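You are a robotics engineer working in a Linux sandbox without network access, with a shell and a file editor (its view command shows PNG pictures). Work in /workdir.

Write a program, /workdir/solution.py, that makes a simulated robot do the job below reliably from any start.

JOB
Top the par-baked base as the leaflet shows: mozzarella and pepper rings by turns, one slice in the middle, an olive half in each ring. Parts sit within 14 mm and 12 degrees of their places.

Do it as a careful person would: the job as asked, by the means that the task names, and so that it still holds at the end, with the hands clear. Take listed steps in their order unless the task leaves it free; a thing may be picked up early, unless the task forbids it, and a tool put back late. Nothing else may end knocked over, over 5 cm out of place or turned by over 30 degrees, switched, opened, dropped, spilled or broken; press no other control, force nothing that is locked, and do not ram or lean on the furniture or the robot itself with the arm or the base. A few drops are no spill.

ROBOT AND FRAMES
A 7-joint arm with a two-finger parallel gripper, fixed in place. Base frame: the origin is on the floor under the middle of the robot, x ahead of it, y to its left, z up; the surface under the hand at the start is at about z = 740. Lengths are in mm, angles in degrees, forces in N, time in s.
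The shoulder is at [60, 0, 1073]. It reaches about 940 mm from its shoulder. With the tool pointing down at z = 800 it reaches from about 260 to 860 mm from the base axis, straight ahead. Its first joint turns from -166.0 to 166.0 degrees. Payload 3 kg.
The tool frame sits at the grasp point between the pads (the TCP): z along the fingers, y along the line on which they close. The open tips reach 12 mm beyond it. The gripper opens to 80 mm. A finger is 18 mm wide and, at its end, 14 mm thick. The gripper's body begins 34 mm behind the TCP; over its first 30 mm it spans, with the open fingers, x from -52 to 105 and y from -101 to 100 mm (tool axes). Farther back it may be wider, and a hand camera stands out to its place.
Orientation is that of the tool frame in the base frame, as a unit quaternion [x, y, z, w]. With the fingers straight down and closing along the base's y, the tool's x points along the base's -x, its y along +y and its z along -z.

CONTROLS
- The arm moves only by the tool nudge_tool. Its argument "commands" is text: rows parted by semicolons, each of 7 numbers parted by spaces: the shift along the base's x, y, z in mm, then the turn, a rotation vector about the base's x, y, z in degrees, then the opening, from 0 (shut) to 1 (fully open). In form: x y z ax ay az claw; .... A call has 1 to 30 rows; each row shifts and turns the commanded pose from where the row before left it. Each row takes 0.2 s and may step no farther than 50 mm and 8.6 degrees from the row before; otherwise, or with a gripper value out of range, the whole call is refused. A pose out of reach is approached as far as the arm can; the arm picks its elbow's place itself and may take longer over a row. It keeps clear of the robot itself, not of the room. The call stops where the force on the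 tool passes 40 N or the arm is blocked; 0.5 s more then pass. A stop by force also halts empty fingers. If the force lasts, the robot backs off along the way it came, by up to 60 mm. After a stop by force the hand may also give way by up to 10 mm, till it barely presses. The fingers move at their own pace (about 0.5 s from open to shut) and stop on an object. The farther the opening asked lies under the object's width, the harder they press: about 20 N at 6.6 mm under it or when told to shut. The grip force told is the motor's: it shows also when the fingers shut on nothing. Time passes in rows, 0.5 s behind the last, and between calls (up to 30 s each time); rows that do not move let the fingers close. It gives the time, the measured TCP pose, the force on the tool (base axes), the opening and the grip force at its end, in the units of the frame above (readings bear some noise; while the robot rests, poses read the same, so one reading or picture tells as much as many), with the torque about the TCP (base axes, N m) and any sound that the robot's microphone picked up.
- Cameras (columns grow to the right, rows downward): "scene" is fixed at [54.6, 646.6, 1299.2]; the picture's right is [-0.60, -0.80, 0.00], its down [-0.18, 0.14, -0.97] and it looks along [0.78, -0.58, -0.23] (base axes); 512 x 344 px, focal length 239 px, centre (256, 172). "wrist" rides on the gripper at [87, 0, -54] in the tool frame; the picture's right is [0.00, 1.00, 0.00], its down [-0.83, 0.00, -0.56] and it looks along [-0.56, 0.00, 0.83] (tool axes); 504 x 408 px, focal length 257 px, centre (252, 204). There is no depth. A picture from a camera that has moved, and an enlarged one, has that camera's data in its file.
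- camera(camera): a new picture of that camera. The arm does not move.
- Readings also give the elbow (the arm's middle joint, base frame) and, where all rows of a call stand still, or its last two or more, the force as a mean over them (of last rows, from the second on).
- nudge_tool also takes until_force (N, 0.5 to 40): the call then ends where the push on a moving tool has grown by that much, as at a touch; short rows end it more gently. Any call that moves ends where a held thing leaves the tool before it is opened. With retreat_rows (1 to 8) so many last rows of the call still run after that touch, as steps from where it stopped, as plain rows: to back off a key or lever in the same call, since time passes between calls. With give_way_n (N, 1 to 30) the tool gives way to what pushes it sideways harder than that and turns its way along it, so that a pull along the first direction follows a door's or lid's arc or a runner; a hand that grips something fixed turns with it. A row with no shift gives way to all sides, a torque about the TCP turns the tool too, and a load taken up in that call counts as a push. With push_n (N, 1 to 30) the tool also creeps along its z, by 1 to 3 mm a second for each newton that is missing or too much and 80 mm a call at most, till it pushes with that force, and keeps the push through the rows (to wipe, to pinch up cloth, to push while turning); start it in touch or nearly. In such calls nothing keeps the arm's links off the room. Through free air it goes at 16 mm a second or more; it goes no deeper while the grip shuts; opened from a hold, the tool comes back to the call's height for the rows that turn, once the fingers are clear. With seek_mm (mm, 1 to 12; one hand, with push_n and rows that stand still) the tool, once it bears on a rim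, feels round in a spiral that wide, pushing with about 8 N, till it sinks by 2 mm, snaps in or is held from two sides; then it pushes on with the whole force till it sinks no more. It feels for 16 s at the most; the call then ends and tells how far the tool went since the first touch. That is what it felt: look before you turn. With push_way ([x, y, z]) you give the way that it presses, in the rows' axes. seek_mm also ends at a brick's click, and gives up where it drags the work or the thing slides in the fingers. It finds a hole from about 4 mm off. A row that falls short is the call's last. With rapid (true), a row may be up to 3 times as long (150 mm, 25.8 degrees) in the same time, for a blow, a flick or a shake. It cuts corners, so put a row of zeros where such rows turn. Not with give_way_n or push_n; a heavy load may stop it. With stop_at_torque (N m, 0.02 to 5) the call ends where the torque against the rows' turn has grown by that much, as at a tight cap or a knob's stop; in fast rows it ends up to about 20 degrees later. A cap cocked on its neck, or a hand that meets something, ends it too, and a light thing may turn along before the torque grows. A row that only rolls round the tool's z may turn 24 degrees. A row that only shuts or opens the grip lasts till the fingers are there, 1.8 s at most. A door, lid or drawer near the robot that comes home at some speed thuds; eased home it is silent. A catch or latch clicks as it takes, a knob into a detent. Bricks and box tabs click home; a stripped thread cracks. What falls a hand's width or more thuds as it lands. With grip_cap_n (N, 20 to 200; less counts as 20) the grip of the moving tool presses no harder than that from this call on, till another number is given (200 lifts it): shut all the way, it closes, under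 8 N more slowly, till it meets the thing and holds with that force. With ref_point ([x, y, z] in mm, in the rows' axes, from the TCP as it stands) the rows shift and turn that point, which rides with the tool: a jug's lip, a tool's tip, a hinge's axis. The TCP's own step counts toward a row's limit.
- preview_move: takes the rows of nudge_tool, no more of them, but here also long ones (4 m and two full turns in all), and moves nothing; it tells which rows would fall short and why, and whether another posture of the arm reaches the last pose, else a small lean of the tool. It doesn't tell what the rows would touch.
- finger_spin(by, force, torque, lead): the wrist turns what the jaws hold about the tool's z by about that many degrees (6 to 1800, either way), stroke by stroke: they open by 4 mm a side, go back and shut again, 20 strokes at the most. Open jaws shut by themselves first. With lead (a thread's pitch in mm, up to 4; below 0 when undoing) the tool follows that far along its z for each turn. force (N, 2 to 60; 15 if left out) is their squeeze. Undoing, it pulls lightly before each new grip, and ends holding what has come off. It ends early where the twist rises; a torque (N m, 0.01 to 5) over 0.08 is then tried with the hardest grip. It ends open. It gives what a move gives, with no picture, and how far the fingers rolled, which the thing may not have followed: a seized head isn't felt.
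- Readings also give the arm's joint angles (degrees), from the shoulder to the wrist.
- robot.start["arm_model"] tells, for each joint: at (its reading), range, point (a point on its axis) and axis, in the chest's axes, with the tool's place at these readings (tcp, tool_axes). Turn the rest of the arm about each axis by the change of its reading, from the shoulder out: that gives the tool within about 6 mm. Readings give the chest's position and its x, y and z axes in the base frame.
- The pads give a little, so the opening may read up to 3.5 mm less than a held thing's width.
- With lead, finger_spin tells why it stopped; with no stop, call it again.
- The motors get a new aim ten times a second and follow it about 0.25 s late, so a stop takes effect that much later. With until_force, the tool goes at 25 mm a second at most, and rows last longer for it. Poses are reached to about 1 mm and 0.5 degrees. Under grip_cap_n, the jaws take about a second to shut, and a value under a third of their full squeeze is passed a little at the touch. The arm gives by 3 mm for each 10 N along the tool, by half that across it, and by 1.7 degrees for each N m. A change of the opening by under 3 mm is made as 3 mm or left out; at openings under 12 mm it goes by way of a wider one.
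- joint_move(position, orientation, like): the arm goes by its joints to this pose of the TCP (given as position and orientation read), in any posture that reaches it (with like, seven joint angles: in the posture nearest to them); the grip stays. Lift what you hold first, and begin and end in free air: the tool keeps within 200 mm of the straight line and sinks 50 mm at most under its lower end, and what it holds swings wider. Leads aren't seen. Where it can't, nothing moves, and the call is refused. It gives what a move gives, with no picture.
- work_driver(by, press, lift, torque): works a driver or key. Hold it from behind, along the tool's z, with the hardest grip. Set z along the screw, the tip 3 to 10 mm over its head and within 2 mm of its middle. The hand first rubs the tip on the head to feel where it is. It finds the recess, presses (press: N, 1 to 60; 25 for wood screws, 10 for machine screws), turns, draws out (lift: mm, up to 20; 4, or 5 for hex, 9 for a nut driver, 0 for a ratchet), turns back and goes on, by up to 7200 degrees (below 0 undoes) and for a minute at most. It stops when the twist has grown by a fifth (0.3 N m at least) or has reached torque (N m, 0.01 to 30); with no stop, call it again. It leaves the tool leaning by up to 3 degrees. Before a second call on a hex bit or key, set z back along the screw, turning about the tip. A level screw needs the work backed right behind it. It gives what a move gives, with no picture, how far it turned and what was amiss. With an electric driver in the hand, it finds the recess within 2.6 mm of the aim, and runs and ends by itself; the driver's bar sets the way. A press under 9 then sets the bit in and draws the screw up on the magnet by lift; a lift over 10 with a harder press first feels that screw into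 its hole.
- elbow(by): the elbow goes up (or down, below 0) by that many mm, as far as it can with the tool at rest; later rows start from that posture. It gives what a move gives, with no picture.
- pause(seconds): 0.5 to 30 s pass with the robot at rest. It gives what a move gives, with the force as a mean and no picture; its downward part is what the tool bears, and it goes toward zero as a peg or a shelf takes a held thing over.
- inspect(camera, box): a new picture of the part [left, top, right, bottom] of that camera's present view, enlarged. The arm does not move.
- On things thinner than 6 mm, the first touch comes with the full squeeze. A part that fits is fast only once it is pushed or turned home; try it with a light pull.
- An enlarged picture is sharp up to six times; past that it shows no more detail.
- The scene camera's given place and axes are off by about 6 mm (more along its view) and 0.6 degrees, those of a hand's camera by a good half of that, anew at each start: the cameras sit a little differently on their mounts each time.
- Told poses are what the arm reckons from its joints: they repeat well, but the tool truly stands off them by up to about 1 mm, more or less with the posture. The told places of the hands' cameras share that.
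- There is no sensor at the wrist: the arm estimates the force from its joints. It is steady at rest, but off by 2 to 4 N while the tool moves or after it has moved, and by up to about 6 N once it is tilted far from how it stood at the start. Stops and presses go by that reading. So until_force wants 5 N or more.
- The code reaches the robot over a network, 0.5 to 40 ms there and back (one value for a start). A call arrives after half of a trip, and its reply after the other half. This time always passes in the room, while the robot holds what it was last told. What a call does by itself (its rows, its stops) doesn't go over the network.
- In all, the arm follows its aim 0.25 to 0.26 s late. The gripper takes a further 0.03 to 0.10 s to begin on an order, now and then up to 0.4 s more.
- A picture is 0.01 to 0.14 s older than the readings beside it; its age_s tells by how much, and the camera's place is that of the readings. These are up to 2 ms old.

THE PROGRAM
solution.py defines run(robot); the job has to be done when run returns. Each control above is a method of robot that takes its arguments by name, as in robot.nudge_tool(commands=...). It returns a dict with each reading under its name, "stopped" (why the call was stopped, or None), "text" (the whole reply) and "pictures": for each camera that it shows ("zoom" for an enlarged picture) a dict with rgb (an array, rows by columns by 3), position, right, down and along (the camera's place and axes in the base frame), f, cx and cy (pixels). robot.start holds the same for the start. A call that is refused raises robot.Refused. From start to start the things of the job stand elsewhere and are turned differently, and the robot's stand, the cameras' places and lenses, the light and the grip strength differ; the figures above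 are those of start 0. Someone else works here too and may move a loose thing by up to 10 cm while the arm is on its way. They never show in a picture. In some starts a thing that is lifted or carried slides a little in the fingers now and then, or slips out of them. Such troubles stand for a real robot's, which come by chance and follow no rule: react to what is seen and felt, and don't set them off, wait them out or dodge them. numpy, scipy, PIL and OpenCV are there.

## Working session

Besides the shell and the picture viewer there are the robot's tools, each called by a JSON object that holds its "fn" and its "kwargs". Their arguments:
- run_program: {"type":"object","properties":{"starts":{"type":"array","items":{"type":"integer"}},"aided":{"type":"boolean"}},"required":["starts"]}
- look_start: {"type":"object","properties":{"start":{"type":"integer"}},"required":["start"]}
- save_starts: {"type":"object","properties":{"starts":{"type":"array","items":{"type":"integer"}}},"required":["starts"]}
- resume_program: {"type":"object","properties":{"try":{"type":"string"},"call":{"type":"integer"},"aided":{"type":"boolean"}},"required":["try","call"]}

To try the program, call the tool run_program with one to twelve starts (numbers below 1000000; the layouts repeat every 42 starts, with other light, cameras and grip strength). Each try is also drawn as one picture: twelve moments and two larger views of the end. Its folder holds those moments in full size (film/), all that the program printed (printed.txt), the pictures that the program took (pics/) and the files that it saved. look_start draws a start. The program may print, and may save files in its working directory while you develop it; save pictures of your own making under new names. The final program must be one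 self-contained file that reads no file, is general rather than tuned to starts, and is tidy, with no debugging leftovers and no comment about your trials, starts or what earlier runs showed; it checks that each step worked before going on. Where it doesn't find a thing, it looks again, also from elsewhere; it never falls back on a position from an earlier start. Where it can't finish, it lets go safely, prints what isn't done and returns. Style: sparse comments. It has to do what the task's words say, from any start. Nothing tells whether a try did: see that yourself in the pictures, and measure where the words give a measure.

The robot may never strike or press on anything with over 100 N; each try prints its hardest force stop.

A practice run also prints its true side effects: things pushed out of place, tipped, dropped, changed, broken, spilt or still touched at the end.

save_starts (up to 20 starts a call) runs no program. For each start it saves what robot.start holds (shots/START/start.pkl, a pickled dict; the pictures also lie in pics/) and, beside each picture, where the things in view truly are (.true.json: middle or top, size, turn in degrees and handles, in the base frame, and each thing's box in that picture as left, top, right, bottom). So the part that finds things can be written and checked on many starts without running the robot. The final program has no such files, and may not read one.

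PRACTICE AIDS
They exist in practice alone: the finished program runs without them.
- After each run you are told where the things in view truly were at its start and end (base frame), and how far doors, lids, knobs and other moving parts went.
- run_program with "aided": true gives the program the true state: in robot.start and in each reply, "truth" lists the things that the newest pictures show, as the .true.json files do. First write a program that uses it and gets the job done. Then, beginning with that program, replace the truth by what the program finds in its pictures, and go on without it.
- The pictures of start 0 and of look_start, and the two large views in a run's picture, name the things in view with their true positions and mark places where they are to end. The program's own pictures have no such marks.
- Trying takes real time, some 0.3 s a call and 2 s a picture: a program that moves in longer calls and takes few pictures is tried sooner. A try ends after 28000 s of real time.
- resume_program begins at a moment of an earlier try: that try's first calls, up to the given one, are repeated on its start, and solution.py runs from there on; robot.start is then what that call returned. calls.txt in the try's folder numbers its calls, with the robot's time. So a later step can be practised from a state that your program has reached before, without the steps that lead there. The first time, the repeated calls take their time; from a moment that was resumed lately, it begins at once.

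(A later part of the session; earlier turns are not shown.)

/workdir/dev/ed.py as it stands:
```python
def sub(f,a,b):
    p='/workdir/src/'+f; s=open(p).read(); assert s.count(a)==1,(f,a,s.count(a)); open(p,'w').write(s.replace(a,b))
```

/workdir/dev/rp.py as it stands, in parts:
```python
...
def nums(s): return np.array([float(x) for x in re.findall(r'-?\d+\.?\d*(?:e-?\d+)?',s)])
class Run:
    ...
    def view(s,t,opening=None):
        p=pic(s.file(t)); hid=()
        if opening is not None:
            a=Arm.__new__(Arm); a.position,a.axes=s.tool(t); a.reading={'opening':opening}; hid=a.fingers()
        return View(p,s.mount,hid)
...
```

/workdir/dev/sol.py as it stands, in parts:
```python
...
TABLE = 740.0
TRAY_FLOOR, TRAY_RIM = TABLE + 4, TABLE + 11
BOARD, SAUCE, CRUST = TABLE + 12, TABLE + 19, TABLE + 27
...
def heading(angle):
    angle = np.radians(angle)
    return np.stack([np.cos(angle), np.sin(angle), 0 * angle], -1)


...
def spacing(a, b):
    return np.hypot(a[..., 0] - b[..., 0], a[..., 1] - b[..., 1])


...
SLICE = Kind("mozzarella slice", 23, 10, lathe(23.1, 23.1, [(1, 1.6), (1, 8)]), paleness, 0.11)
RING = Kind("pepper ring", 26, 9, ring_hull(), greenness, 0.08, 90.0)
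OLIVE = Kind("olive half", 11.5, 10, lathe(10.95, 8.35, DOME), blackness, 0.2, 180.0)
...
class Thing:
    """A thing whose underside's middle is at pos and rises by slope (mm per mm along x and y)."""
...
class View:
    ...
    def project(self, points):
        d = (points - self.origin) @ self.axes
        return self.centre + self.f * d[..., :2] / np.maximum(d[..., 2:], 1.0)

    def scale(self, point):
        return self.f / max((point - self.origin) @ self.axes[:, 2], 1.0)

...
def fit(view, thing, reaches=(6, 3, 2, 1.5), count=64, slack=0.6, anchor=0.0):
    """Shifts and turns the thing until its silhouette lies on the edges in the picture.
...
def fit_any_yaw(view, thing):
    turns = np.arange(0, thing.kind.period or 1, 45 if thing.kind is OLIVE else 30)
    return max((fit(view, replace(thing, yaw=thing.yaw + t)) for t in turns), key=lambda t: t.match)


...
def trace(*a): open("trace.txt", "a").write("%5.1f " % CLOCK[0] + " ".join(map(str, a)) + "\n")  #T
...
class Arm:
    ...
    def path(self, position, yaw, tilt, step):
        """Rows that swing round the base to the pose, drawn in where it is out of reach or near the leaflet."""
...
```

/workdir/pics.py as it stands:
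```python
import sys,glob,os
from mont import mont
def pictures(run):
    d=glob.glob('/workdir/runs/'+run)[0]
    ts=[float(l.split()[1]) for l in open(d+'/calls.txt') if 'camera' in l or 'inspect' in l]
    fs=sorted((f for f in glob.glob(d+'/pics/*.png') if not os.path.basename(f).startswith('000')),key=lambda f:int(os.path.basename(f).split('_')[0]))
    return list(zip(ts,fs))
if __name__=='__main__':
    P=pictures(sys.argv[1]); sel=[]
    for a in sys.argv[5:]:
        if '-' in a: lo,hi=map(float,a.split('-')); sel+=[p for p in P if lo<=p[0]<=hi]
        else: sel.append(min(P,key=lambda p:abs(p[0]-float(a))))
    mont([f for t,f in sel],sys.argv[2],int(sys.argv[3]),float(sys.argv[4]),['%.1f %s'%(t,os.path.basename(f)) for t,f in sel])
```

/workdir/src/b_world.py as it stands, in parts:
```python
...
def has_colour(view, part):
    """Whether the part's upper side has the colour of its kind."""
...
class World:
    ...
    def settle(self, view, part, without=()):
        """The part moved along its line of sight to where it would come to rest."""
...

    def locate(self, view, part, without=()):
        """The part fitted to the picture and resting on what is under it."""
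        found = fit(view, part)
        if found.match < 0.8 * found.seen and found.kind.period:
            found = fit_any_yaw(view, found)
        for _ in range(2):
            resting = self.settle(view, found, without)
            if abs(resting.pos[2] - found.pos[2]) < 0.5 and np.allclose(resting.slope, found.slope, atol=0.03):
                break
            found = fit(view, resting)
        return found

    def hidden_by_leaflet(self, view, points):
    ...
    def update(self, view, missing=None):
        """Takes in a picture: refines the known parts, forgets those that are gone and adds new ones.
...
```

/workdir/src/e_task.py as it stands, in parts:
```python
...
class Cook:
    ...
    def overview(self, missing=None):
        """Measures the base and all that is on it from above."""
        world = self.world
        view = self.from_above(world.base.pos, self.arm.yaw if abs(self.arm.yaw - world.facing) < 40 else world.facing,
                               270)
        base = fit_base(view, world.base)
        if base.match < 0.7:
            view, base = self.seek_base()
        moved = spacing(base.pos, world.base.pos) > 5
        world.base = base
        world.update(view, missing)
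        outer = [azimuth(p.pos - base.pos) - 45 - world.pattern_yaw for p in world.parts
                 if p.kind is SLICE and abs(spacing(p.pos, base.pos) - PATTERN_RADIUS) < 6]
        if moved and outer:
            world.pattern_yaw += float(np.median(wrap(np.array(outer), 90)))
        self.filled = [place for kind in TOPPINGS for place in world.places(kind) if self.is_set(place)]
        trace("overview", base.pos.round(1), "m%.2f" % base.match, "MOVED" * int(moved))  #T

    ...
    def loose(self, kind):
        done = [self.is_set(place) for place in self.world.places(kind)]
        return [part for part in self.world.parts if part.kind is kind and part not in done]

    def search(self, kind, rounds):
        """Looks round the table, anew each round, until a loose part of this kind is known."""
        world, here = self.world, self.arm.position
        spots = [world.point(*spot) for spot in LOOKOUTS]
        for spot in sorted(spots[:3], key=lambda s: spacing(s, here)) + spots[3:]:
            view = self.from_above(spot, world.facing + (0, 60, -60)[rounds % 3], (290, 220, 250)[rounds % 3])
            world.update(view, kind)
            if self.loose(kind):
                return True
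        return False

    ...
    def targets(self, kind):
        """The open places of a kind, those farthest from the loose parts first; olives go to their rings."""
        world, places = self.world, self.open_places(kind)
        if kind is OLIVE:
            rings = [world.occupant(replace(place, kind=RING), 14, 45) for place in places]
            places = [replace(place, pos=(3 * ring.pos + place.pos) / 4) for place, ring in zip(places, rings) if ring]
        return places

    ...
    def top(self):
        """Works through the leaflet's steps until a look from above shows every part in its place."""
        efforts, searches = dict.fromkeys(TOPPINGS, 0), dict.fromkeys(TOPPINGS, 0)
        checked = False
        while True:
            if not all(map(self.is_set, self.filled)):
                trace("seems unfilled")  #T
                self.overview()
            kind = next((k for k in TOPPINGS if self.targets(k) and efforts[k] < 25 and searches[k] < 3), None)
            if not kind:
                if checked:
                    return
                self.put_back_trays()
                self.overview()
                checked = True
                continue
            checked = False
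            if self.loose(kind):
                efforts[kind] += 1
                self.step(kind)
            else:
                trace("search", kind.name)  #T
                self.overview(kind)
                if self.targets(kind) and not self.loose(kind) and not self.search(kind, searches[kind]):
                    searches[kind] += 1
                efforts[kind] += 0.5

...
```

{"fn": "run_program", "kwargs": {"starts": [0,1,3,9,51,93]}}

```text
start 0: the program ran to its end; ended at 801 s after 685 calls; force stops 0; side effects: none; picture: runs/030_start0/film.png
truly, at the start (base frame, mm): mozzarella slice middle [648.0, 220.0, 749.0], turned -45.0 degrees; mozzarella slice middle [690.0, 300.0, 749.0], turned 53.0 degrees; mozzarella slice middle [733.0, 220.0, 749.0], turned 9.0 degrees; mozzarella slice middle [791.0, 296.0, 749.0], turned -62.0 degrees; mozzarella slice middle [818.0, 220.0, 749.0], turned -162.0 degrees; green pepper ring middle [802.0, -250.0, 748.0], turned 45.0 degrees; green pepper ring middle [802.0, -330.0, 748.0], turned 92.0 degrees; green pepper ring middle [722.0, -250.0, 748.0], turned 26.0 degrees; green pepper ring middle [722.0, -330.0, 748.0], turned 17.0 degrees; black olive half middle [659.0, -255.0, 749.0], turned 178.0 degrees; black olive half middle [659.0, -325.0, 749.0], turned 168.0 degrees; black olive half middle [609.0, -267.0, 749.0], turned -16.0 degrees; black olive half middle [621.0, -371.0, 749.0], turned 149.0 degrees; par-baked base middle [712.0, -20.0, 759.0], turned -90.0 degrees; round serving board middle [712.0, -20.0, 746.0], turned -90.0 degrees; white tray middle [717.0, -290.0, 745.0], turned -90.0 degrees
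truly, at the end (base frame, mm): mozzarella slice middle [663.0, -98.0, 772.0], turned -114.0 degrees; mozzarella slice middle [768.0, -74.0, 764.0], turned -18.0 degrees; mozzarella slice middle [656.0, -72.0, 764.0], turned -7.0 degrees; mozzarella slice middle [711.0, -19.0, 764.0], turned -77.0 degrees; mozzarella slice middle [658.0, 35.0, 764.0], turned 146.0 degrees; green pepper ring middle [712.0, -96.0, 763.0], turned 4.0 degrees; green pepper ring middle [638.0, -21.0, 763.0], turned -90.0 degrees; green pepper ring middle [790.0, -18.0, 763.0], turned 90.0 degrees; green pepper ring middle [712.0, 57.0, 763.0], turned 91.0 degrees; black olive half middle [789.0, -19.0, 764.0], turned -89.0 degrees; black olive half middle [637.0, -19.0, 764.0], turned -90.0 degrees; black olive half middle [711.0, 57.0, 764.0], turned 92.0 degrees; black olive half middle [647.0, -259.0, 749.0], turned 160.0 degrees; par-baked base middle [712.0, -20.0, 759.0], turned -90.0 degrees; round serving board middle [712.0, -20.0, 746.0], turned -90.0 degrees
Not done: 1 x mozzarella slice not in place.
Not done: 1 x olive half not in place.

start 1: the program ran to its end; ended at 776 s after 599 calls; force stops 0; side effects: none; picture: runs/030_start1/film.png
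truly, at the start (base frame, mm): mozzarella slice middle [525.0, -298.0, 749.0], turned -90.0 degrees; mozzarella slice middle [611.0, -272.0, 749.0], turned 8.0 degrees; mozzarella slice middle [585.0, -359.0, 749.0], turned -36.0 degrees; mozzarella slice middle [672.0, -332.0, 749.0], turned 126.0 degrees; mozzarella slice middle [645.0, -419.0, 749.0], turned 153.0 degrees; green pepper ring middle [352.0, -759.0, 748.0], turned 138.0 degrees; green pepper ring middle [262.0, -836.0, 748.0], turned 75.0 degrees; green pepper ring middle [289.0, -703.0, 748.0], turned -136.0 degrees; green pepper ring middle [215.0, -751.0, 748.0], turned -30.0 degrees; black olive half middle [227.0, -654.0, 749.0], turned 131.0 degrees; black olive half middle [176.0, -702.0, 749.0], turned 121.0 degrees; black olive half middle [213.0, -597.0, 749.0], turned -85.0 degrees; black olive half middle [147.0, -671.0, 749.0], turned 118.0 degrees
truly, at the end (base frame, mm): mozzarella slice middle [418.0, -594.0, 764.0], turned -146.0 degrees; mozzarella slice middle [494.0, -517.0, 764.0], turned -81.0 degrees; mozzarella slice middle [418.0, -519.0, 764.0], turned -50.0 degrees; mozzarella slice middle [341.0, -519.0, 764.0], turned 111.0 degrees; mozzarella slice middle [418.0, -443.0, 764.0], turned 93.0 degrees; green pepper ring middle [364.0, -464.0, 763.0], turned 44.0 degrees; green pepper ring middle [366.0, -572.0, 763.0], turned -135.0 degrees; green pepper ring middle [472.0, -570.0, 763.0], turned 135.0 degrees; green pepper ring middle [473.0, -465.0, 763.0], turned 45.0 degrees; black olive half middle [473.0, -465.0, 764.0], turned -136.0 degrees; black olive half middle [369.0, -571.0, 764.0], turned 43.0 degrees; black olive half middle [473.0, -572.0, 764.0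], turned -137.0 degrees; black olive half middle [364.0, -465.0, 764.0], turned 46.0 degrees; par-baked base middle [419.0, -518.0, 759.0], turned -135.0 degrees; round serving board middle [419.0, -518.0, 746.0], turned -135.0 degrees; black tray middle [613.0, -330.0, 745.0], turned -135.0 degrees

start 3: the program ran to its end; ended at 679 s after 473 calls; force stops 0; side effects: none; picture: runs/030_start3/film.png
truly, at the start (base frame, mm): mozzarella slice middle [590.0, 207.0, 749.0], turned -32.0 degrees; mozzarella slice middle [613.0, 295.0, 749.0], turned 66.0 degrees; mozzarella slice middle [673.0, 226.0, 749.0], turned 22.0 degrees; mozzarella slice middle [697.0, 314.0, 749.0], turned -176.0 degrees; mozzarella slice middle [756.0, 245.0, 749.0], turned -149.0 degrees; green pepper ring middle [765.0, -266.0, 748.0], turned 41.0 degrees; green pepper ring middle [760.0, -346.0, 748.0], turned 88.0 degrees; green pepper ring middle [685.0, -261.0, 748.0], turned 22.0 degrees; green pepper ring middle [680.0, -341.0, 748.0], turned 13.0 degrees; black olive half middle [622.0, -262.0, 749.0], turned 174.0 degrees; black olive half middle [618.0, -332.0, 749.0], turned 164.0 degrees; black olive half middle [569.0, -251.0, 749.0], turned -7.0 degrees; black olive half middle [565.0, -315.0, 749.0], turned -164.0 degrees; par-baked base middle [662.0, -20.0, 759.0], turned -90.0 degrees; round serving board middle [662.0, -20.0, 746.0], turned -90.0 degrees; white tray middle [678.0, -301.0, 745.0], turned -94.0 degrees
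truly, at the end (base frame, mm): mozzarella slice middle [661.0, -22.0, 764.0], turned -47.0 degrees; mozzarella slice middle [715.0, -74.0, 764.0], turned -2.0 degrees; mozzarella slice middle [609.0, 32.0, 764.0], turned -38.0 degrees; mozzarella slice middle [716.0, 33.0, 764.0], turned 163.0 degrees; mozzarella slice middle [614.0, -73.0, 764.0], turned -169.0 degrees; green pepper ring middle [662.0, -96.0, 763.0], turned 1.0 degrees; green pepper ring middle [739.0, -20.0, 763.0], turned 90.0 degrees; green pepper ring middle [587.0, -19.0, 763.0], turned 90.0 degrees; green pepper ring middle [664.0, 57.0, 763.0], turned 91.0 degrees; black olive half middle [663.0, 55.0, 764.0], turned 89.0 degrees; black olive half middle [739.0, -22.0, 764.0], turned -88.0 degrees; black olive half middle [586.0, -20.0, 764.0], turned 92.0 degrees; black olive half middle [663.0, 40.0, 773.0], turned -177.0 degrees; par-baked base middle [662.0, -20.0, 759.0], turned -90.0 degrees; round serving board middle [662.0, -20.0, 746.0], turned -90.0 degrees; black tray middle [664.0, 265.0, 745.0], turned -77.0 degrees
Not done: 1 x olive half not in place.

start 9: the program ran to its end; ended at 531 s after 393 calls; force stops 0; side effects: none; picture: runs/030_start9/film.png
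truly, at the start (base frame, mm): mozzarella slice middle [589.0, 276.0, 749.0], turned -45.0 degrees; mozzarella slice middle [632.0, 356.0, 749.0], turned 53.0 degrees; mozzarella slice middle [674.0, 276.0, 749.0], turned 9.0 degrees; mozzarella slice middle [718.0, 356.0, 749.0], turned 171.0 degrees; mozzarella slice middle [759.0, 275.0, 749.0], turned -162.0 degrees; green pepper ring middle [752.0, -200.0, 748.0], turned 45.0 degrees; green pepper ring middle [770.0, -283.0, 748.0], turned -104.0 degrees; green pepper ring middle [667.0, -187.0, 748.0], turned 78.0 degrees; green pepper ring middle [677.0, -306.0, 748.0], turned 163.0 degrees; black olive half middle [609.0, -205.0, 749.0], turned 178.0 degrees; black olive half middle [609.0, -275.0, 749.0], turned 168.0 degrees; black olive half middle [567.0, -205.0, 749.0], turned 167.0 degrees; black olive half middle [567.0, -275.0, 749.0], turned 165.0 degrees; white tray middle [667.0, -240.0, 745.0], turned -90.0 degrees
truly, at the end (base frame, mm): mozzarella slice middle [662.0, 28.0, 764.0], turned -68.0 degrees; mozzarella slice middle [608.0, 83.0, 764.0], turned -14.0 degrees; mozzarella slice middle [717.0, 82.0, 764.0], turned -2.0 degrees; mozzarella slice middle [715.0, -25.0, 764.0], turned 103.0 degrees; mozzarella slice middle [608.0, -25.0, 764.0], turned -177.0 degrees; green pepper ring middle [663.0, -46.0, 763.0], turned 0.0 degrees; green pepper ring middle [586.0, 29.0, 763.0], turned -90.0 degrees; green pepper ring middle [664.0, 106.0, 763.0], turned 179.0 degrees; green pepper ring middle [737.0, 28.0, 763.0], turned -179.0 degrees; black olive half middle [663.0, 107.0, 764.0], turned -90.0 degrees; black olive half middle [738.0, 28.0, 764.0], turned -88.0 degrees; black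 olive half middle [665.0, -39.0, 764.0], turned -81.0 degrees; black olive half middle [585.0, 29.0, 764.0], turned -92.0 degrees; par-baked base middle [662.0, 30.0, 759.0], turned -90.0 degrees; round serving board middle [662.0, 30.0, 746.0], turned -90.0 degrees; white tray middle [667.0, -240.0, 745.0], turned -90.0 degrees

start 51: the program ran to its end; ended at 482 s after 394 calls; force stops 0; side effects: none; picture: runs/030_start51/film.png
truly, at the start (base frame, mm): mozzarella slice middle [589.0, 276.0, 749.0], turned -45.0 degrees; mozzarella slice middle [632.0, 356.0, 749.0], turned 53.0 degrees; mozzarella slice middle [674.0, 276.0, 749.0], turned 9.0 degrees; mozzarella slice middle [718.0, 355.0, 749.0], turned 171.0 degrees; mozzarella slice middle [759.0, 275.0, 749.0], turned -162.0 degrees; green pepper ring middle [752.0, -200.0, 748.0], turned 44.0 degrees; green pepper ring middle [770.0, -283.0, 748.0], turned -104.0 degrees; green pepper ring middle [667.0, -187.0, 748.0], turned 78.0 degrees; green pepper ring middle [677.0, -306.0, 748.0], turned 163.0 degrees; black olive half middle [609.0, -205.0, 749.0], turned 178.0 degrees; black olive half middle [609.0, -275.0, 749.0], turned 168.0 degrees; black olive half middle [567.0, -205.0, 749.0], turned 167.0 degrees; black olive half middle [567.0, -275.0, 749.0], turned 165.0 degrees; par-baked base middle [662.0, 30.0, 759.0], turned -90.0 degrees; round serving board middle [662.0, 30.0, 746.0], turned -90.0 degrees; white tray middle [667.0, -240.0, 745.0], turned -90.0 degrees
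truly, at the end (base frame, mm): mozzarella slice middle [716.0, -24.0, 764.0], turned -113.0 degrees; mozzarella slice middle [715.0, 84.0, 764.0], turned 38.0 degrees; mozzarella slice middle [661.0, 30.0, 764.0], turned -10.0 degrees; mozzarella slice middle [607.0, -23.0, 764.0], turned 146.0 degrees; mozzarella slice middle [609.0, 85.0, 764.0], turned 131.0 degrees; green pepper ring middle [663.0, 107.0, 763.0], turned 88.0 degrees; green pepper ring middle [739.0, 30.0, 763.0], turned -89.0 degrees; green pepper ring middle [588.0, 30.0, 763.0], turned 90.0 degrees; green pepper ring middle [662.0, -46.0, 763.0], turned -90.0 degrees; black olive half middle [587.0, 29.0, 764.0], turned -92.0 degrees; black olive half middle [663.0, 106.0, 764.0], turned -89.0 degrees; black olive half middle [739.0, 28.0, 764.0], turned -87.0 degrees; black olive half middle [663.0, -46.0, 764.0], turned -90.0 degrees; par-baked base middle [662.0, 30.0, 759.0], turned -90.0 degrees; round serving board middle [662.0, 30.0, 746.0], turned -90.0 degrees; white tray middle [667.0, -240.0, 745.0], turned -90.0 degrees

start 93: the program ran to its end; ended at 818 s after 616 calls; force stops 0; side effects: none; picture: runs/030_start93/film.png
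truly, at the start (base frame, mm): mozzarella slice middle [589.0, 276.0, 749.0], turned -45.0 degrees; mozzarella slice middle [632.0, 356.0, 749.0], turned 53.0 degrees; mozzarella slice middle [674.0, 276.0, 749.0], turned 9.0 degrees; mozzarella slice middle [718.0, 355.0, 749.0], turned 171.0 degrees; mozzarella slice middle [759.0, 275.0, 749.0], turned -162.0 degrees; green pepper ring middle [752.0, -200.0, 748.0], turned 44.0 degrees; green pepper ring middle [770.0, -283.0, 748.0], turned -104.0 degrees; green pepper ring middle [667.0, -187.0, 748.0], turned 78.0 degrees; green pepper ring middle [677.0, -306.0, 748.0], turned 163.0 degrees; black olive half middle [609.0, -205.0, 749.0], turned 178.0 degrees; black olive half middle [609.0, -275.0, 749.0], turned 168.0 degrees; black olive half middle [567.0, -205.0, 749.0], turned 167.0 degrees; black olive half middle [567.0, -275.0, 749.0], turned 165.0 degrees; white tray middle [667.0, -240.0, 745.0], turned -90.0 degrees
truly, at the end (base frame, mm): mozzarella slice middle [662.0, 30.0, 764.0], turned -68.0 degrees; mozzarella slice middle [716.0, -23.0, 764.0], turned -15.0 degrees; mozzarella slice middle [611.0, 76.0, 764.0], turned 4.0 degrees; mozzarella slice middle [715.0, 83.0, 764.0], turned -178.0 degrees; mozzarella slice middle [608.0, -23.0, 764.0], turned -177.0 degrees; green pepper ring middle [662.0, 107.0, 763.0], turned 90.0 degrees; green pepper ring middle [739.0, 31.0, 763.0], turned -89.0 degrees; green pepper ring middle [586.0, 32.0, 763.0], turned 90.0 degrees; green pepper ring middle [663.0, -45.0, 763.0], turned -88.0 degrees; black olive half middle [735.0, 32.0, 764.0], turned -87.0 degrees; black olive half middle [663.0, 107.0, 764.0], turned -89.0 degrees; black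 olive half middle [598.0, -221.0, 749.0], turned -98.0 degrees; black olive half middle [587.0, 32.0, 764.0], turned -90.0 degrees; par-baked base middle [662.0, 30.0, 759.0], turned -90.0 degrees; round serving board middle [662.0, 30.0, 746.0], turned -90.0 degrees; white tray middle [667.0, -240.0, 745.0], turned -90.0 degrees
Not done: 1 x olive half not in place.
```

```bash
cd /workdir; cat > acc_show.sh <<'E'
#!/bin/bash
# acc_show.sh run from to
awk -v a=$2 -v b=$3 '$1>=a && $1<=b' /workdir/runs/$1/trace.txt | grep -v "  shut\|overview\|LOST" | sed 's/stopped in row [0-9]*: the force on the tool changed by as much as was asked; the commanded pose now lies on the row.s line, as far along as the tool got//; s/mozzarella //g; s/pepper //g; s/ half//g; s/array//g; s/  */ /g' | cut -c1-${4:-140}
E
chmod +x acc_show.sh; for s in 0 1 3 9 51 93; do echo == $s; grep ACCIDENT runs/030_start$s/trace.txt | sed 's/mozzarella //g; s/pepper //g; s/ half//g; s/  */ /g'; done; ./acc_show.sh 030_start0 60 200 | head -50
```

```text
== 0
 77.6 ACCIDENT slice at [668. -95. 780.] on slice [658. -72. 759.] d25
276.5 ACCIDENT ring at [ 665. -328. 780.] on olive [ 659. -324. 744.] d7
320.9 ACCIDENT ring at [800. 13. 780.] on ring [790. -17. 759.] d32
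389.1 ACCIDENT olive at [739. 52. 780.] on ring [711. 57. 759.] d29
== 1
100.6 ACCIDENT slice at [ 352. -557. 780.] on slice [ 341. -520. 759.] d38
201.1 ACCIDENT ring at [ 197. -667. 780.] on olive [ 226. -655. 744.] d32
259.8 ACCIDENT ring at [ 357. -542. 780.] on slice [ 341. -520. 759.] d27
353.2 ACCIDENT olive at [ 146. -673. 780.] on olive [ 147. -673. 744.] d1
== 3
 94.7 ACCIDENT slice at [649. -86. 780.] on slice [613. -74. 759.] d37
173.6 ACCIDENT ring at [ 624. -338. 780.] on olive [ 617. -333. 744.] d9
251.4 ACCIDENT ring at [640. -10. 780.] on slice [661. -23. 759.] d24
373.5 ACCIDENT olive at [662. 42. 780.] on olive [663. 54. 759.] d12
== 9
115.7 ACCIDENT slice at [632. -51. 780.] on slice [609. -27. 759.] d34
189.8 ACCIDENT ring at [ 560. -233. 780.] on olive [ 567. -207. 744.] d27
208.2 ACCIDENT ring at [684. 61. 780.] on slice [716. 80. 759.] d38
384.2 ACCIDENT olive at [729. 26. 780.] on olive [737. 26. 759.] d8
== 51
114.6 ACCIDENT slice at [617. -32. 780.] on slice [608. -22. 759.] d13
207.4 ACCIDENT ring at [578. 2. 780.] on slice [608. -22. 759.] d39
244.3 ACCIDENT ring at [624. 15. 780.] on slice [608. -22. 759.] d41
391.3 ACCIDENT olive at [676. 104. 780.] on olive [664. 106. 759.] d12
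== 93
 80.0 ACCIDENT slice at [671. 297. 780.] on slice [675. 277. 744.] d21
258.8 ACCIDENT ring at [636. 22. 780.] on ring [589. 31. 759.] d48
357.8 ACCIDENT ring at [ 581. -180. 780.] on olive [ 568. -204. 744.] d27
479.2 ACCIDENT olive at [746. 32. 780.] on ring [739. 30. 759.] d8
 61.6 put [658.2 -72.8 759. ] drop 2.5 yaw 22 [ 0.3 0.1 -0. ]
 65.0 -> [-0.2 1. 0. ] yaw 0.0 m1.00
 70.0 pick slice [649.3 220.3 744. ] yaw -0 m0.98 grip 38/0 w57/43.0 c0.0 now [-1. -0.7] 1.00/1.00
 74.7 hand [ 0.6 0.9 14.2] yaw -0.2 m0.52/0.59 sw-0.6 True w43.1 F0.4
 77.6 ACCIDENT slice at [668. -95. 780.] on slice [658. -72. 759.] d25
 88.6 pick slice [690.7 299.2 744. ] yaw 0 m0.91 grip 38/0 w57/43.0 c0.0 now [0. 0.4] 0.88/1.00
 93.4 hand [ 1.1 -0.1 14.4] yaw -0.4 m0.45/0.62 sw-0.3 True w44.0 F1.5
 96.8 hand [ 2.1 0.4 14.4] yaw -0.4 m0.41/0.62 sw-0.4 True w43.4 F0.3
 99.4 put [765.6 -73. 759. ] drop 2.5 yaw -30 [-0.1 -0.1 -0.1]
102.8 -> [ 1.8 -0.8 0. ] yaw 0.0 m0.98
108.5 pick slice [792.4 296. 744. ] yaw -0 m0.98 grip 38/5 w57/43.0 c0.4 now [-0.4 -0.2] 0.94/1.00
113.2 hand [ 0.9 0.2 14.5] yaw -0.5 m0.50/0.58 sw-0.4 True w42.2 F0.7
116.2 hand [ 0.9 0.6 14.5] yaw -0.5 m0.50/0.58 sw-0.2 True w42.2 F1.4
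118.7 put [712. -19.2 759. ] drop 2.5 yaw 22 [ 0. 0.1 -0.2]
122.1 -> [-0.3 0.6 0. ] yaw -0.0 m0.94
127.3 pick slice [818.7 220.2 744. ] yaw 0 m0.94 grip 30/5 w57/43.0 c0.4 now [-0.3 -0. ] 0.80/1.00
132.0 hand [ 0.3 1.1 14.7] yaw 0.2 m0.39/0.58 sw0.1 True w42.2 F1.1
134.6 hand [ 1.2 -1.1 14.7] yaw 0.2 m0.33/0.58 sw0.4 True w42.2 F1.2
137.1 put [658.4 34.6 759. ] drop 2.5 yaw -23 [-0.1 0.5 0.4]
140.5 -> [-0.2 1.1 0. ] yaw 0.0 m1.00
140.5 search slice
142.8 new slice [665.6 -90.9 768.9] [0. 0. 0.] m0.61 sw-0.3 4.5
149.7 hover failed slice [665.6 -90.9 768.9] 0.609375
149.7 search slice
152.3 new slice [665.7 -92. 768.9] [0. 0. 0.] m0.62 sw-0.0 4.5
159.5 hover failed slice [665.7 -92. 768.9] 0.625
159.5 search slice
162.1 new slice [665.5 -91.7 768.9] [0. 0. 0.] m0.61 sw0.1 4.5
168.8 hover failed slice [665.5 -91.7 768.9] 0.609375
168.8 search slice
171.3 new slice [666.1 -91.6 768.9] [0. 0. 0.] m0.56 sw-0.1 4.5
174.6 gone slice [666.1 -91.6 768.9] m0.36 True True
174.6 search slice
177.0 new slice [665.7 -92. 768.9] [0. 0. 0.] m0.62 sw-0.0 4.5
179.6 gone slice [665.7 -92. 768.9] m0.41 True True
179.6 search slice
181.9 new slice [666. -91.8 768.9] [0. 0. 0.] m0.64 sw-0.1 4.5
188.9 hover failed slice [666. -91.8 768.9] 0.640625
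188.9 search slice
191.3 new slice [665.5 -91.8 768.9] [0. 0. 0.] m0.61 sw0.0 4.5
197.9 hover failed slice [665.5 -91.8 768.9] 0.609375
197.9 search slice
```

```bash
cd /workdir; cat > zoom.py <<'E'
"""zoom.py out cols  run:t:x,y,z[:half_mm] ...  crops round a world point"""
import sys; sys.path.insert(0,'/workdir/dev')
from rp import *
from PIL import ImageDraw
tiles=[]
for a in sys.argv[3:]:
    f=a.split(':'); R=Run(f[0]); t=float(f[1]); p=nums(f[2]); h=float(f[3]) if len(f)>3 else 55
    v=R.view(t); c=v.project(p); r=h*v.scale(p)
    im=Image.fromarray(v.picture['rgb']).transform((300,300),Image.EXTENT,(c[0]-r,c[1]-r,c[0]+r,c[1]+r),Image.BICUBIC)
    ImageDraw.Draw(im).text((3,3),'%s %.1f'%(f[0][-8:],min(R.P,key=lambda q:abs(q[0]-t))[0]),fill=(0,255,255)); tiles.append(im)
n=int(sys.argv[2]); out=Image.new('RGB',(300*n,300*((len(tiles)+n-1)//n)))
for i,im in enumerate(tiles): out.paste(im,(300*(i%n),300*(i//n)))
out.save(sys.argv[1])
E
python3 zoom.py /tmp/a.png 4 030_start0:142.8:662,-85,768 030_start0:145.5:662,-85,768 030_start0:174.6:662,-85,768 030_start0:83:662,-85,768 030_start51:120:612,-27,768 030_start93:85:673,287,752 030_start3:100:630,-80,768 030_start9:121:620,-40,768; ./acc_show.sh 030_start0 389 800 | grep -v "gone slice\|new slice\|hover failed slice" | awk 'NR>24' | head -40
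```

```text
477.0 push olive [ 621.4 -369.4 744. ] (([ 621.4, -392.9, 764.6]), ([ 621.4, -366.9, 764.6]), '90/0')
488.7 gone olive [ 621.5 -369.2 744. ] m0.12 True True
488.7 new olive [ 621. -349.6 744. ] [0. 0. 0.] m1.00 sw-0.0 9
494.8 pick olive [ 621. -349.8 744. ] yaw -34 m1.00 grip -49/0 w28/14.2 c0.7 now [-0.7 1.1] 1.00/1.00
499.5 hand [ 0.2 0.3 13.7] yaw 10.1 m0.48/0.48 sw0.2 True w16.4 F6.6
501.1 hand [ 0.2 0.4 13.7] yaw 9.8 m0.50/0.50 sw0.2 True w16.4 F6.9
504.1 put [ 647.4 -258.5 744. ] drop 2.5 yaw -48 [ 0.6 -0.3 0. ]
507.3 -> [0.3 0.3 0. ] yaw 0.9 m1.00
510.9 pick olive [ 647.5 -258.3 744. ] yaw -36 m1.00 grip -36/0 w28/13.8 c0.1 now [-1.3 1.5] 1.00/1.00
515.5 hand [ 0.5 0.7 14. ] yaw 1.7 m0.48/0.48 sw0.1 True w16.4 F7.6
518.3 put [ 647.5 -259.1 744. ] drop 2.5 yaw -36 [-0.1 0.1 -0.2]
521.5 -> [0.8 0.4 0. ] yaw -1.3 m1.00
525.4 pick olive [ 648. -258.8 744. ] yaw -35 m1.00 grip -13/0 w29/14.6 c1.3 now [-0.7 -0.3] 1.00/1.00
530.0 hand [ 0.4 1. 14.2] yaw -18.7 m0.52/0.52 sw0.2 True w17.1 F7.7
532.8 put [ 647.5 -259. 744. ] drop 2.5 yaw -13 [ 0.1 -0.2 0.2]
536.2 -> [0.4 0.3 0. ] yaw -1.8 m1.00
538.7 push olive [ 648.1 -258.2 744. ] None
540.6 pick olive [ 648.1 -258.2 744. ] yaw -34 m1.00 grip -34/0 w28/13.8 c1.3 now [-0.8 0.4] 1.00/1.00
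545.3 hand [-0.1 0.6 14.8] yaw -0.0 m0.52/0.52 sw0.1 True w16.4 F7.3
548.2 put [ 647.8 -259. 744. ] drop 2.5 yaw -34 [-0.1 0.3 0.1]
551.7 -> [0.5 0.7 0. ] yaw -0.5 m1.00
555.7 pick olive [ 648.3 -258. 744. ] yaw -36 m1.00 grip -59/0 w29/14.6 c1.3 now [-0.7 0.9] 1.00/1.00
560.4 hand [ 0.2 0.4 14.2] yaw 19.0 m0.52/0.52 sw0.1 True w17.1 F7.3
563.1 put [ 648. -258.5 744. ] drop 2.5 yaw -59 [ 0.3 0.2 -0.2]
566.5 -> [0.4 0.6 0. ] yaw 2.3 m1.00
570.5 pick olive [ 648.8 -258. 744. ] yaw -38 m1.00 grip -83/0 w31/16.5 c1.8 now [-0. 0.8] 1.00/1.00
575.2 hand [ 1.7 -0.3 14.7] yaw 37.4 m0.58/0.58 sw-0.0 True w19.2 F7.9
578.0 put [ 648. -257.7 744. ] drop 2.5 yaw -83 [ 0.4 0.3 -0. ]
581.4 -> [-0.1 -1.3 0. ] yaw 7.6 m1.00
585.3 push olive [ 648.4 -259.7 744. ] None
587.3 pick olive [ 648.4 -259.7 744. ] yaw -35 m1.00 grip 10/0 w31/16.5 c1.6 now [-0.4 -0.3] 1.00/1.00
592.0 hand [-0.1 0.8 14.5] yaw -34.8 m0.61/0.61 sw0.1 True w18.9 F6.0
595.0 put [ 647. -258.2 744. ] drop 2.5 yaw 10 [-0.3 -0.2 -0.4]
598.2 -> [-0.2 0.9 0. ] yaw -8.4 m1.00
602.9 pick olive [ 646.7 -257.4 744. ] yaw -32 m1.00 grip 35/0 w32/18.1 c2.0 now [-0.4 -0.7] 1.00/1.00
607.5 hand [ 1. 0.5 14.7] yaw -64.6 m0.58/0.58 sw0.1 True w20.5 F7.3
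610.5 put [ 647.5 -258.1 744. ] drop 2.5 yaw 36 [-0.2 0. 0.3]
613.9 -> [-0. 1. 0.] yaw -4.4 m1.00
618.2 pick olive [ 647.4 -257.2 744. ] yaw -34 m1.00 grip 71/0 w33/18.5 c2.3 now [-0.1 -0.6] 1.00/1.00
622.8 hand [ 0.9 0.2 14.6] yaw 77.6 m0.56/0.56 sw0.0 True w20.8 F6.0
```

View /tmp/a.png

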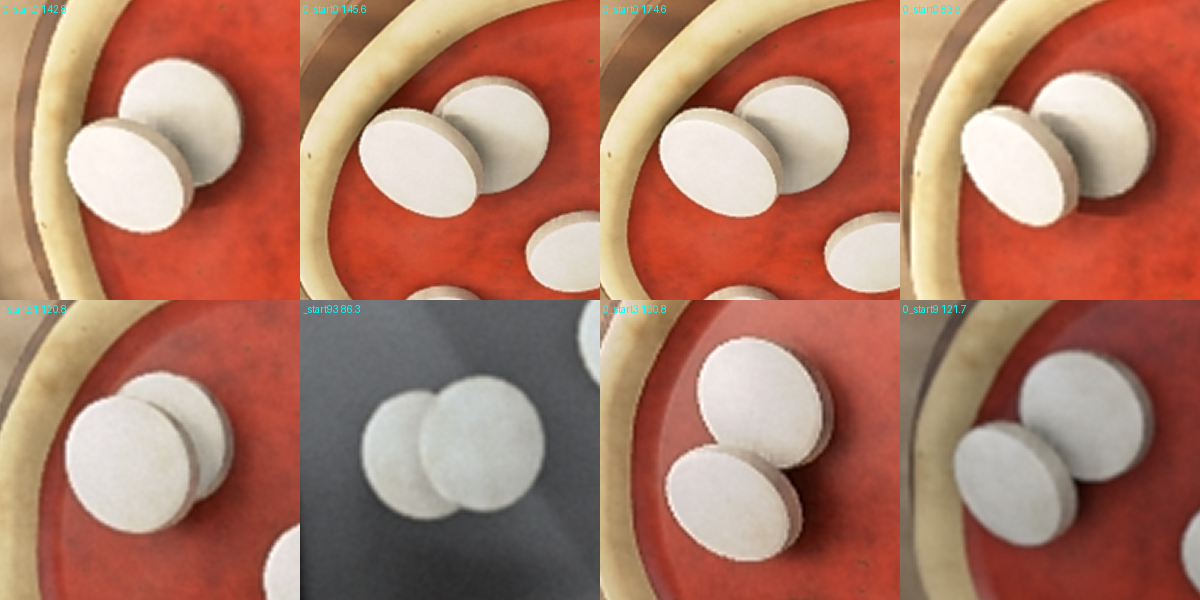

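```bash
cd /workdir; ./acc_show.sh 030_start3 373 480 125 | grep -v "hand\|->" | head -24; echo; ./acc_show.sh 030_start93 479 640 125 | grep -v "hand" | head -30; python3 zoom.py /tmp/a.png 4 030_start3:379:663,48,768:45 030_start3:425:663,48,768:45 030_start93:483:740,30,765:45 030_start93:486:740,30,765:45 030_start1:358:147,-672,750:45 030_start9:389:735,26,765:45 030_start51:396:668,105,765:45 030_start0:394:725,55,765:45
```

```text
373.5 ACCIDENT olive at [662. 42. 780.] on olive [663. 54. 759.] d12
380.2 seems unfilled
386.1 push olive [666.2 40.1 759. ] None
397.8 push olive [666. 40.5 759. ] None
410.8 new olive [664.4 53.3 767.4] [-0. -0.51 0. ] m0.77 sw-0.6 9
413.8 pick slice [712.3 29.3 759. ] yaw 90 m0.94 grip -7/-25 w53/43.0 c2.3 now [ 0. -0.3] 0.89/1.00
424.8 put [600.9 219.7 744. ] drop 2.5 yaw 37 [-0.9 -0.2 0.3]
428.1 seems unfilled
436.8 pick slice [601.5 219. 744. ] yaw 90 m0.97 grip 38/0 w57/43.0 c0.0 now [0. 0.3] 0.91/1.00
447.2 put [715.3 32.9 759. ] drop 8.5 yaw -23 [ 0.4 0.3 -0.2]
464.3 new olive [659.8 52.8 766.7] [ 0.27 -0.51 0. ] m0.73 sw-0.5 9
475.1 pick olive [668.1 41.4 759. ] yaw 725 m0.92 grip 43/-30 w26/15.8 c8.8 now [-4.3 1.2] 0.83/0.89
476.8 STOP [670.2 43.5 783.6] [670.6 43.8 776.2] [-1.8, -0.3, 2.7]

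479.2 ACCIDENT olive at [746. 32. 780.] on ring [739. 30. 759.] d8
485.4 search olive
490.7 new olive [746.6 27.6 768.9] [0. 0. 0.] m0.77 sw-0.6 4.5
497.6 pick olive [747.9 25.6 768.9] yaw 54 m0.70 grip 54/0 w28/13.8 c0.1 now [-1.4 -1.5] 0.72/1.00
507.3 gone olive [747.9 25.6 768.9] m0.48 True True
507.3 search olive
510.4 new olive [738.3 20.5 768.9] [0. 0.51 0. ] m0.56 sw-0.2 4.5
510.4 new olive [718.8 30.8 767.9] [0. 0. 0.] m0.62 sw0.9 4.5
517.0 push olive [728.8 28.3 769. ] None
519.5 pick olive [728.8 28.3 769. ] yaw -95 m0.67 grip 138/0 w31/17.1 c4.8 now [ 2.9 -2.7] 0.58/1.00
529.3 gone olive [728.8 28.3 769. ] m0.61 False False
538.1 gone olive [738.3 20.5 768.9] m0.52 False False
538.1 search olive
542.5 new olive [752.6 25.5 760.6] [0. 0. 0.] m0.64 sw-1.1 4.5
542.5 new olive [735.1 21.8 768.9] [0. 0. 0.] m0.58 sw0.6 4.5
542.5 new olive [719.4 31.8 768.1] [0. 0. 0.] m0.58 sw0.8 4.5
550.1 pick olive [718.4 34.2 768.1] yaw 250 m0.56 grip -20/0 w33/18.8 c2.9 now [-2.8 -0.4] 0.44/1.00
559.9 gone olive [735.1 21.8 768.9] m0.52 True True
565.5 pick olive [719. 29. 768.1] yaw 260 m0.56 grip 35/0 w31/16.5 c1.6 now [-2.6 -2.3] 0.55/1.00
578.3 push olive [718.3 30.1 768.1] (([741.8, 30.1, 784.2]), ([715.8, 30.1, 784.2]), '-0/0')
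585.7 STOP [743.3 31.9 789. ] [742.9 31.9 784.2] [-1.7, -0.6, 3.1]
594.7 pick olive [718.6 30.1 768.1] yaw 620 m0.59 grip 13/0 w32/18.1 c2.0 now [-2.8 -1.1] 0.47/1.00
605.7 seems unfilled
612.7 gone olive [753.2 24.9 760.6] m0.53 True True
615.5 pick olive [727.8 26. 769. ] yaw 659 m0.56 grip 111/0 w28/13.9 c0.7 now [ 1.6 -2.5] 0.42/1.00
617.4 STOP [728.7 25.9 789. ] [727.8 26. 783.3] [-0.9, -2.4, 5.0]
623.6 push olive [728.4 30.3 769. ] None
627.2 pick olive [728.4 30.3 769. ] yaw 612 m0.80 grip 72/0 w28/13.8 c0.3 now [ 0.4 -1.9] 0.56/1.00
629.2 STOP [729.8 30.1 789. ] [728.4 30.3 783.3] [-1.5, -1.2, 3.7]
635.1 gone olive [730.3 25.2 769. ] m0.45 True True
```

View /tmp/a.png

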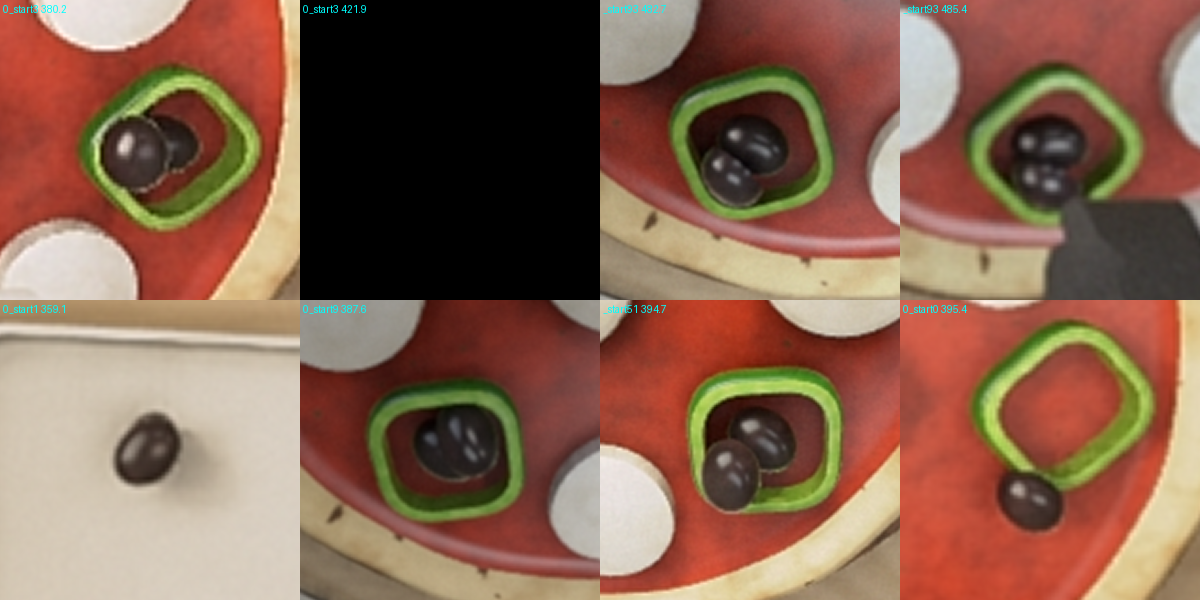

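```bash
cd /workdir/dev; python3 - <<'E'
from ed import sub
sub('b_world.py', """    def locate(self, view, part, without=()):
        \"\"\"The part fitted to the picture and resting on what is under it.\"\"\"
        found = fit(view, part)
        if found.match < 0.8 * found.seen and found.kind.period:
            found = fit_any_yaw(view, found)
        for _ in range(2):
            resting = self.settle(view, found, without)
            if abs(resting.pos[2] - found.pos[2]) < 0.5 and np.allclose(resting.slope, found.slope, atol=0.03):
                break
            found = fit(view, resting)
        return found
""", """    def fit_resting(self, view, part, without):
        for _ in range(2):
            resting = self.settle(view, part, without)
            if abs(resting.pos[2] - part.pos[2]) < 0.5 and np.allclose(resting.slope, part.slope, atol=0.03):
                break
            part = fit(view, resting)
        return part

    def locate(self, view, part, without=()):
        \"\"\"The part fitted to the picture and resting on what is under it.\"\"\"
        found = fit(view, part)
        if found.match < 0.8 * found.seen and found.kind.period:
            found = fit_any_yaw(view, found)
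        found = self.fit_resting(view, found, without)
        perched = found.slope.any() or found.pos[2] not in (TABLE, TRAY_FLOOR, SAUCE)
        if perched and 0.25 < found.match < 0.75 * found.seen and has_colour(view, found):
            for spot in found.pos + 0.3 * part.kind.radius * heading(np.arange(6) * 60.0):
                other = fit(view, self.settle(view, replace(found, pos=spot), without))
                found = max(found, self.fit_resting(view, other, without), key=lambda t: t.match)
        return found
""")
sub('e_task.py', """    def search(self, kind, rounds):
        \"\"\"Looks round the table, anew each round, until a loose part of this kind is known.\"\"\"
        world, here = self.world, self.arm.position
""", """    def search(self, kind, rounds):
        \"\"\"Looks round the table, anew each round, until a loose part of this kind is known.\"\"\"
        world, here, missing = self.world, self.arm.position, kind if rounds else None
        self.overview(missing)
        if self.loose(kind) or not self.targets(kind):
            return True
""")
sub('e_task.py', """            world.update(view, kind)
""", """            world.update(view, missing)
""")
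sub('e_task.py', """                self.overview(kind)
                if self.targets(kind) and not self.loose(kind) and not self.search(kind, searches[kind]):
                    searches[kind] += 1
""", """                searches[kind] += not self.search(kind, searches[kind])
""")
sub('e_task.py', "efforts[k] < 25 and searches[k] < 3", "efforts[k] < 25 and searches[k] < 4")
E
python3 build.py; cat > t0.py <<'E'
from rp import *
import time
def case(run,ts,known,op=57):
    R=Run(run)
    for t in ts:
        W=R.world(); v=R.view(t,op)
        W.parts=[Thing(k,np.array(p,float),y) for k,p,y in known]
        t0=time.time(); W.update(v); n=len(W.parts); dt=time.time()-t0
        W.update(v,known[0][0]) 
        print(run,t,'%.2fs'%dt,[(p.kind.name[:5],p.pos.round(1).tolist(),p.slope[:2].round(2).tolist(),round(p.match,2),i>=n) for i,p in enumerate(W.parts) if spacing(p.pos,np.array(known[0][1]))<47 and p.kind is known[0][0]])
case('030_start0',(83,142.8,145.6),[(SLICE,(657,-72,759),0)])
case('030_start51',(117,120.8),[(SLICE,(608,-22,759),0)])
case('030_start3',(98,100.8),[(SLICE,(613,-74,759),0)])
case('030_start9',(118,121.7),[(SLICE,(609,-27,759),0)])
case('030_start3',(376,380.2,386),[(OLIVE,(663,54,759),90),(RING,(664,57,759),0)],28)
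case('030_start93',(482.7,485.4,497),[(OLIVE,(738,31,759),90),(RING,(739,30,759),0)],28)
E
python3 t0.py 2>&1 | sed 's/np.float64//g'
```

```text
030_start0 83 1.77s [('mozza', [657.3, -72.6, 759.0], [0.0, 0.0], (0.61), False), ('mozza', [670.2, -101.2, 766.2], [-0.2, 0.31], (0.45), True)]
030_start0 142.8 1.66s [('mozza', [657.6, -72.8, 759.0], [0.0, 0.0], (0.62), False), ('mozza', [667.0, -95.3, 768.9], [-0.2, 0.41], (0.77), False)]
030_start0 145.6 1.56s [('mozza', [657.6, -72.3, 759.0], [0.0, 0.0], (0.69), False), ('mozza', [665.9, -94.4, 768.9], [-0.2, 0.41], (0.89), False)]
030_start51 117 1.52s [('mozza', [607.9, -21.9, 759.0], [0.0, 0.0], (0.61), False), ('mozza', [619.5, -31.1, 768.9], [0.0, 0.0], (0.84), False)]
030_start51 120.8 1.81s [('mozza', [607.9, -22.4, 759.0], [0.0, 0.0], (0.61), False), ('mozza', [617.2, -30.8, 769.0], [0.0, 0.0], (0.66), True)]
030_start3 98 0.80s [('mozza', [613.1, -73.5, 759.0], [0.0, 0.0], (0.73), False), ('mozza', [650.2, -88.4, 759.0], [0.0, 0.0], (0.55), True)]
030_start3 100.8 0.91s [('mozza', [613.1, -74.3, 759.0], [0.0, 0.0], (0.64), False), ('mozza', [649.7, -92.1, 759.0], [0.0, 0.0], (0.58), True)]
030_start9 118 1.45s [('mozza', [608.1, -27.7, 759.0], [0.0, 0.0], (0.73), False), ('mozza', [631.9, -53.9, 765.1], [-0.2, 0.24], (0.81), False)]
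030_start9 121.7 1.29s [('mozza', [607.5, -27.8, 759.0], [0.0, 0.0], (0.69), False), ('mozza', [631.6, -53.4, 765.1], [-0.2, 0.24], (0.69), True)]
030_start3 376 1.73s [('olive', [661.9, 55.3, 759.0], [0.0, 0.0], (0.73), False), ('olive', [661.4, 40.8, 768.6], [0.0, 0.1], (0.84), True)]
030_start3 380.2 1.39s [('olive', [664.9, 48.1, 759.0], [0.0, 0.0], (0.69), False)]
030_start3 386 1.49s [('olive', [662.5, 53.8, 759.0], [0.0, 0.0], (0.72), False), ('olive', [661.5, 40.5, 768.7], [0.0, 0.1], (0.91), True)]
030_start93 482.7 1.33s [('olive', [739.5, 30.7, 759.0], [0.0, 0.0], (0.89), False), ('olive', [746.9, 26.0, 768.9], [0.0, 0.0], (0.7), True)]
030_start93 485.4 1.15s [('olive', [739.4, 30.0, 759.0], [0.0, 0.0], (0.92), False), ('olive', [736.6, 18.4, 768.9], [0.0, 0.51], (0.61), True)]
030_start93 497 1.10s [('olive', [739.3, 30.8, 759.0], [0.0, 0.0], (0.75), False), ('olive', [746.5, 24.1, 768.8], [0.0, 0.0], (0.78), True)]
```

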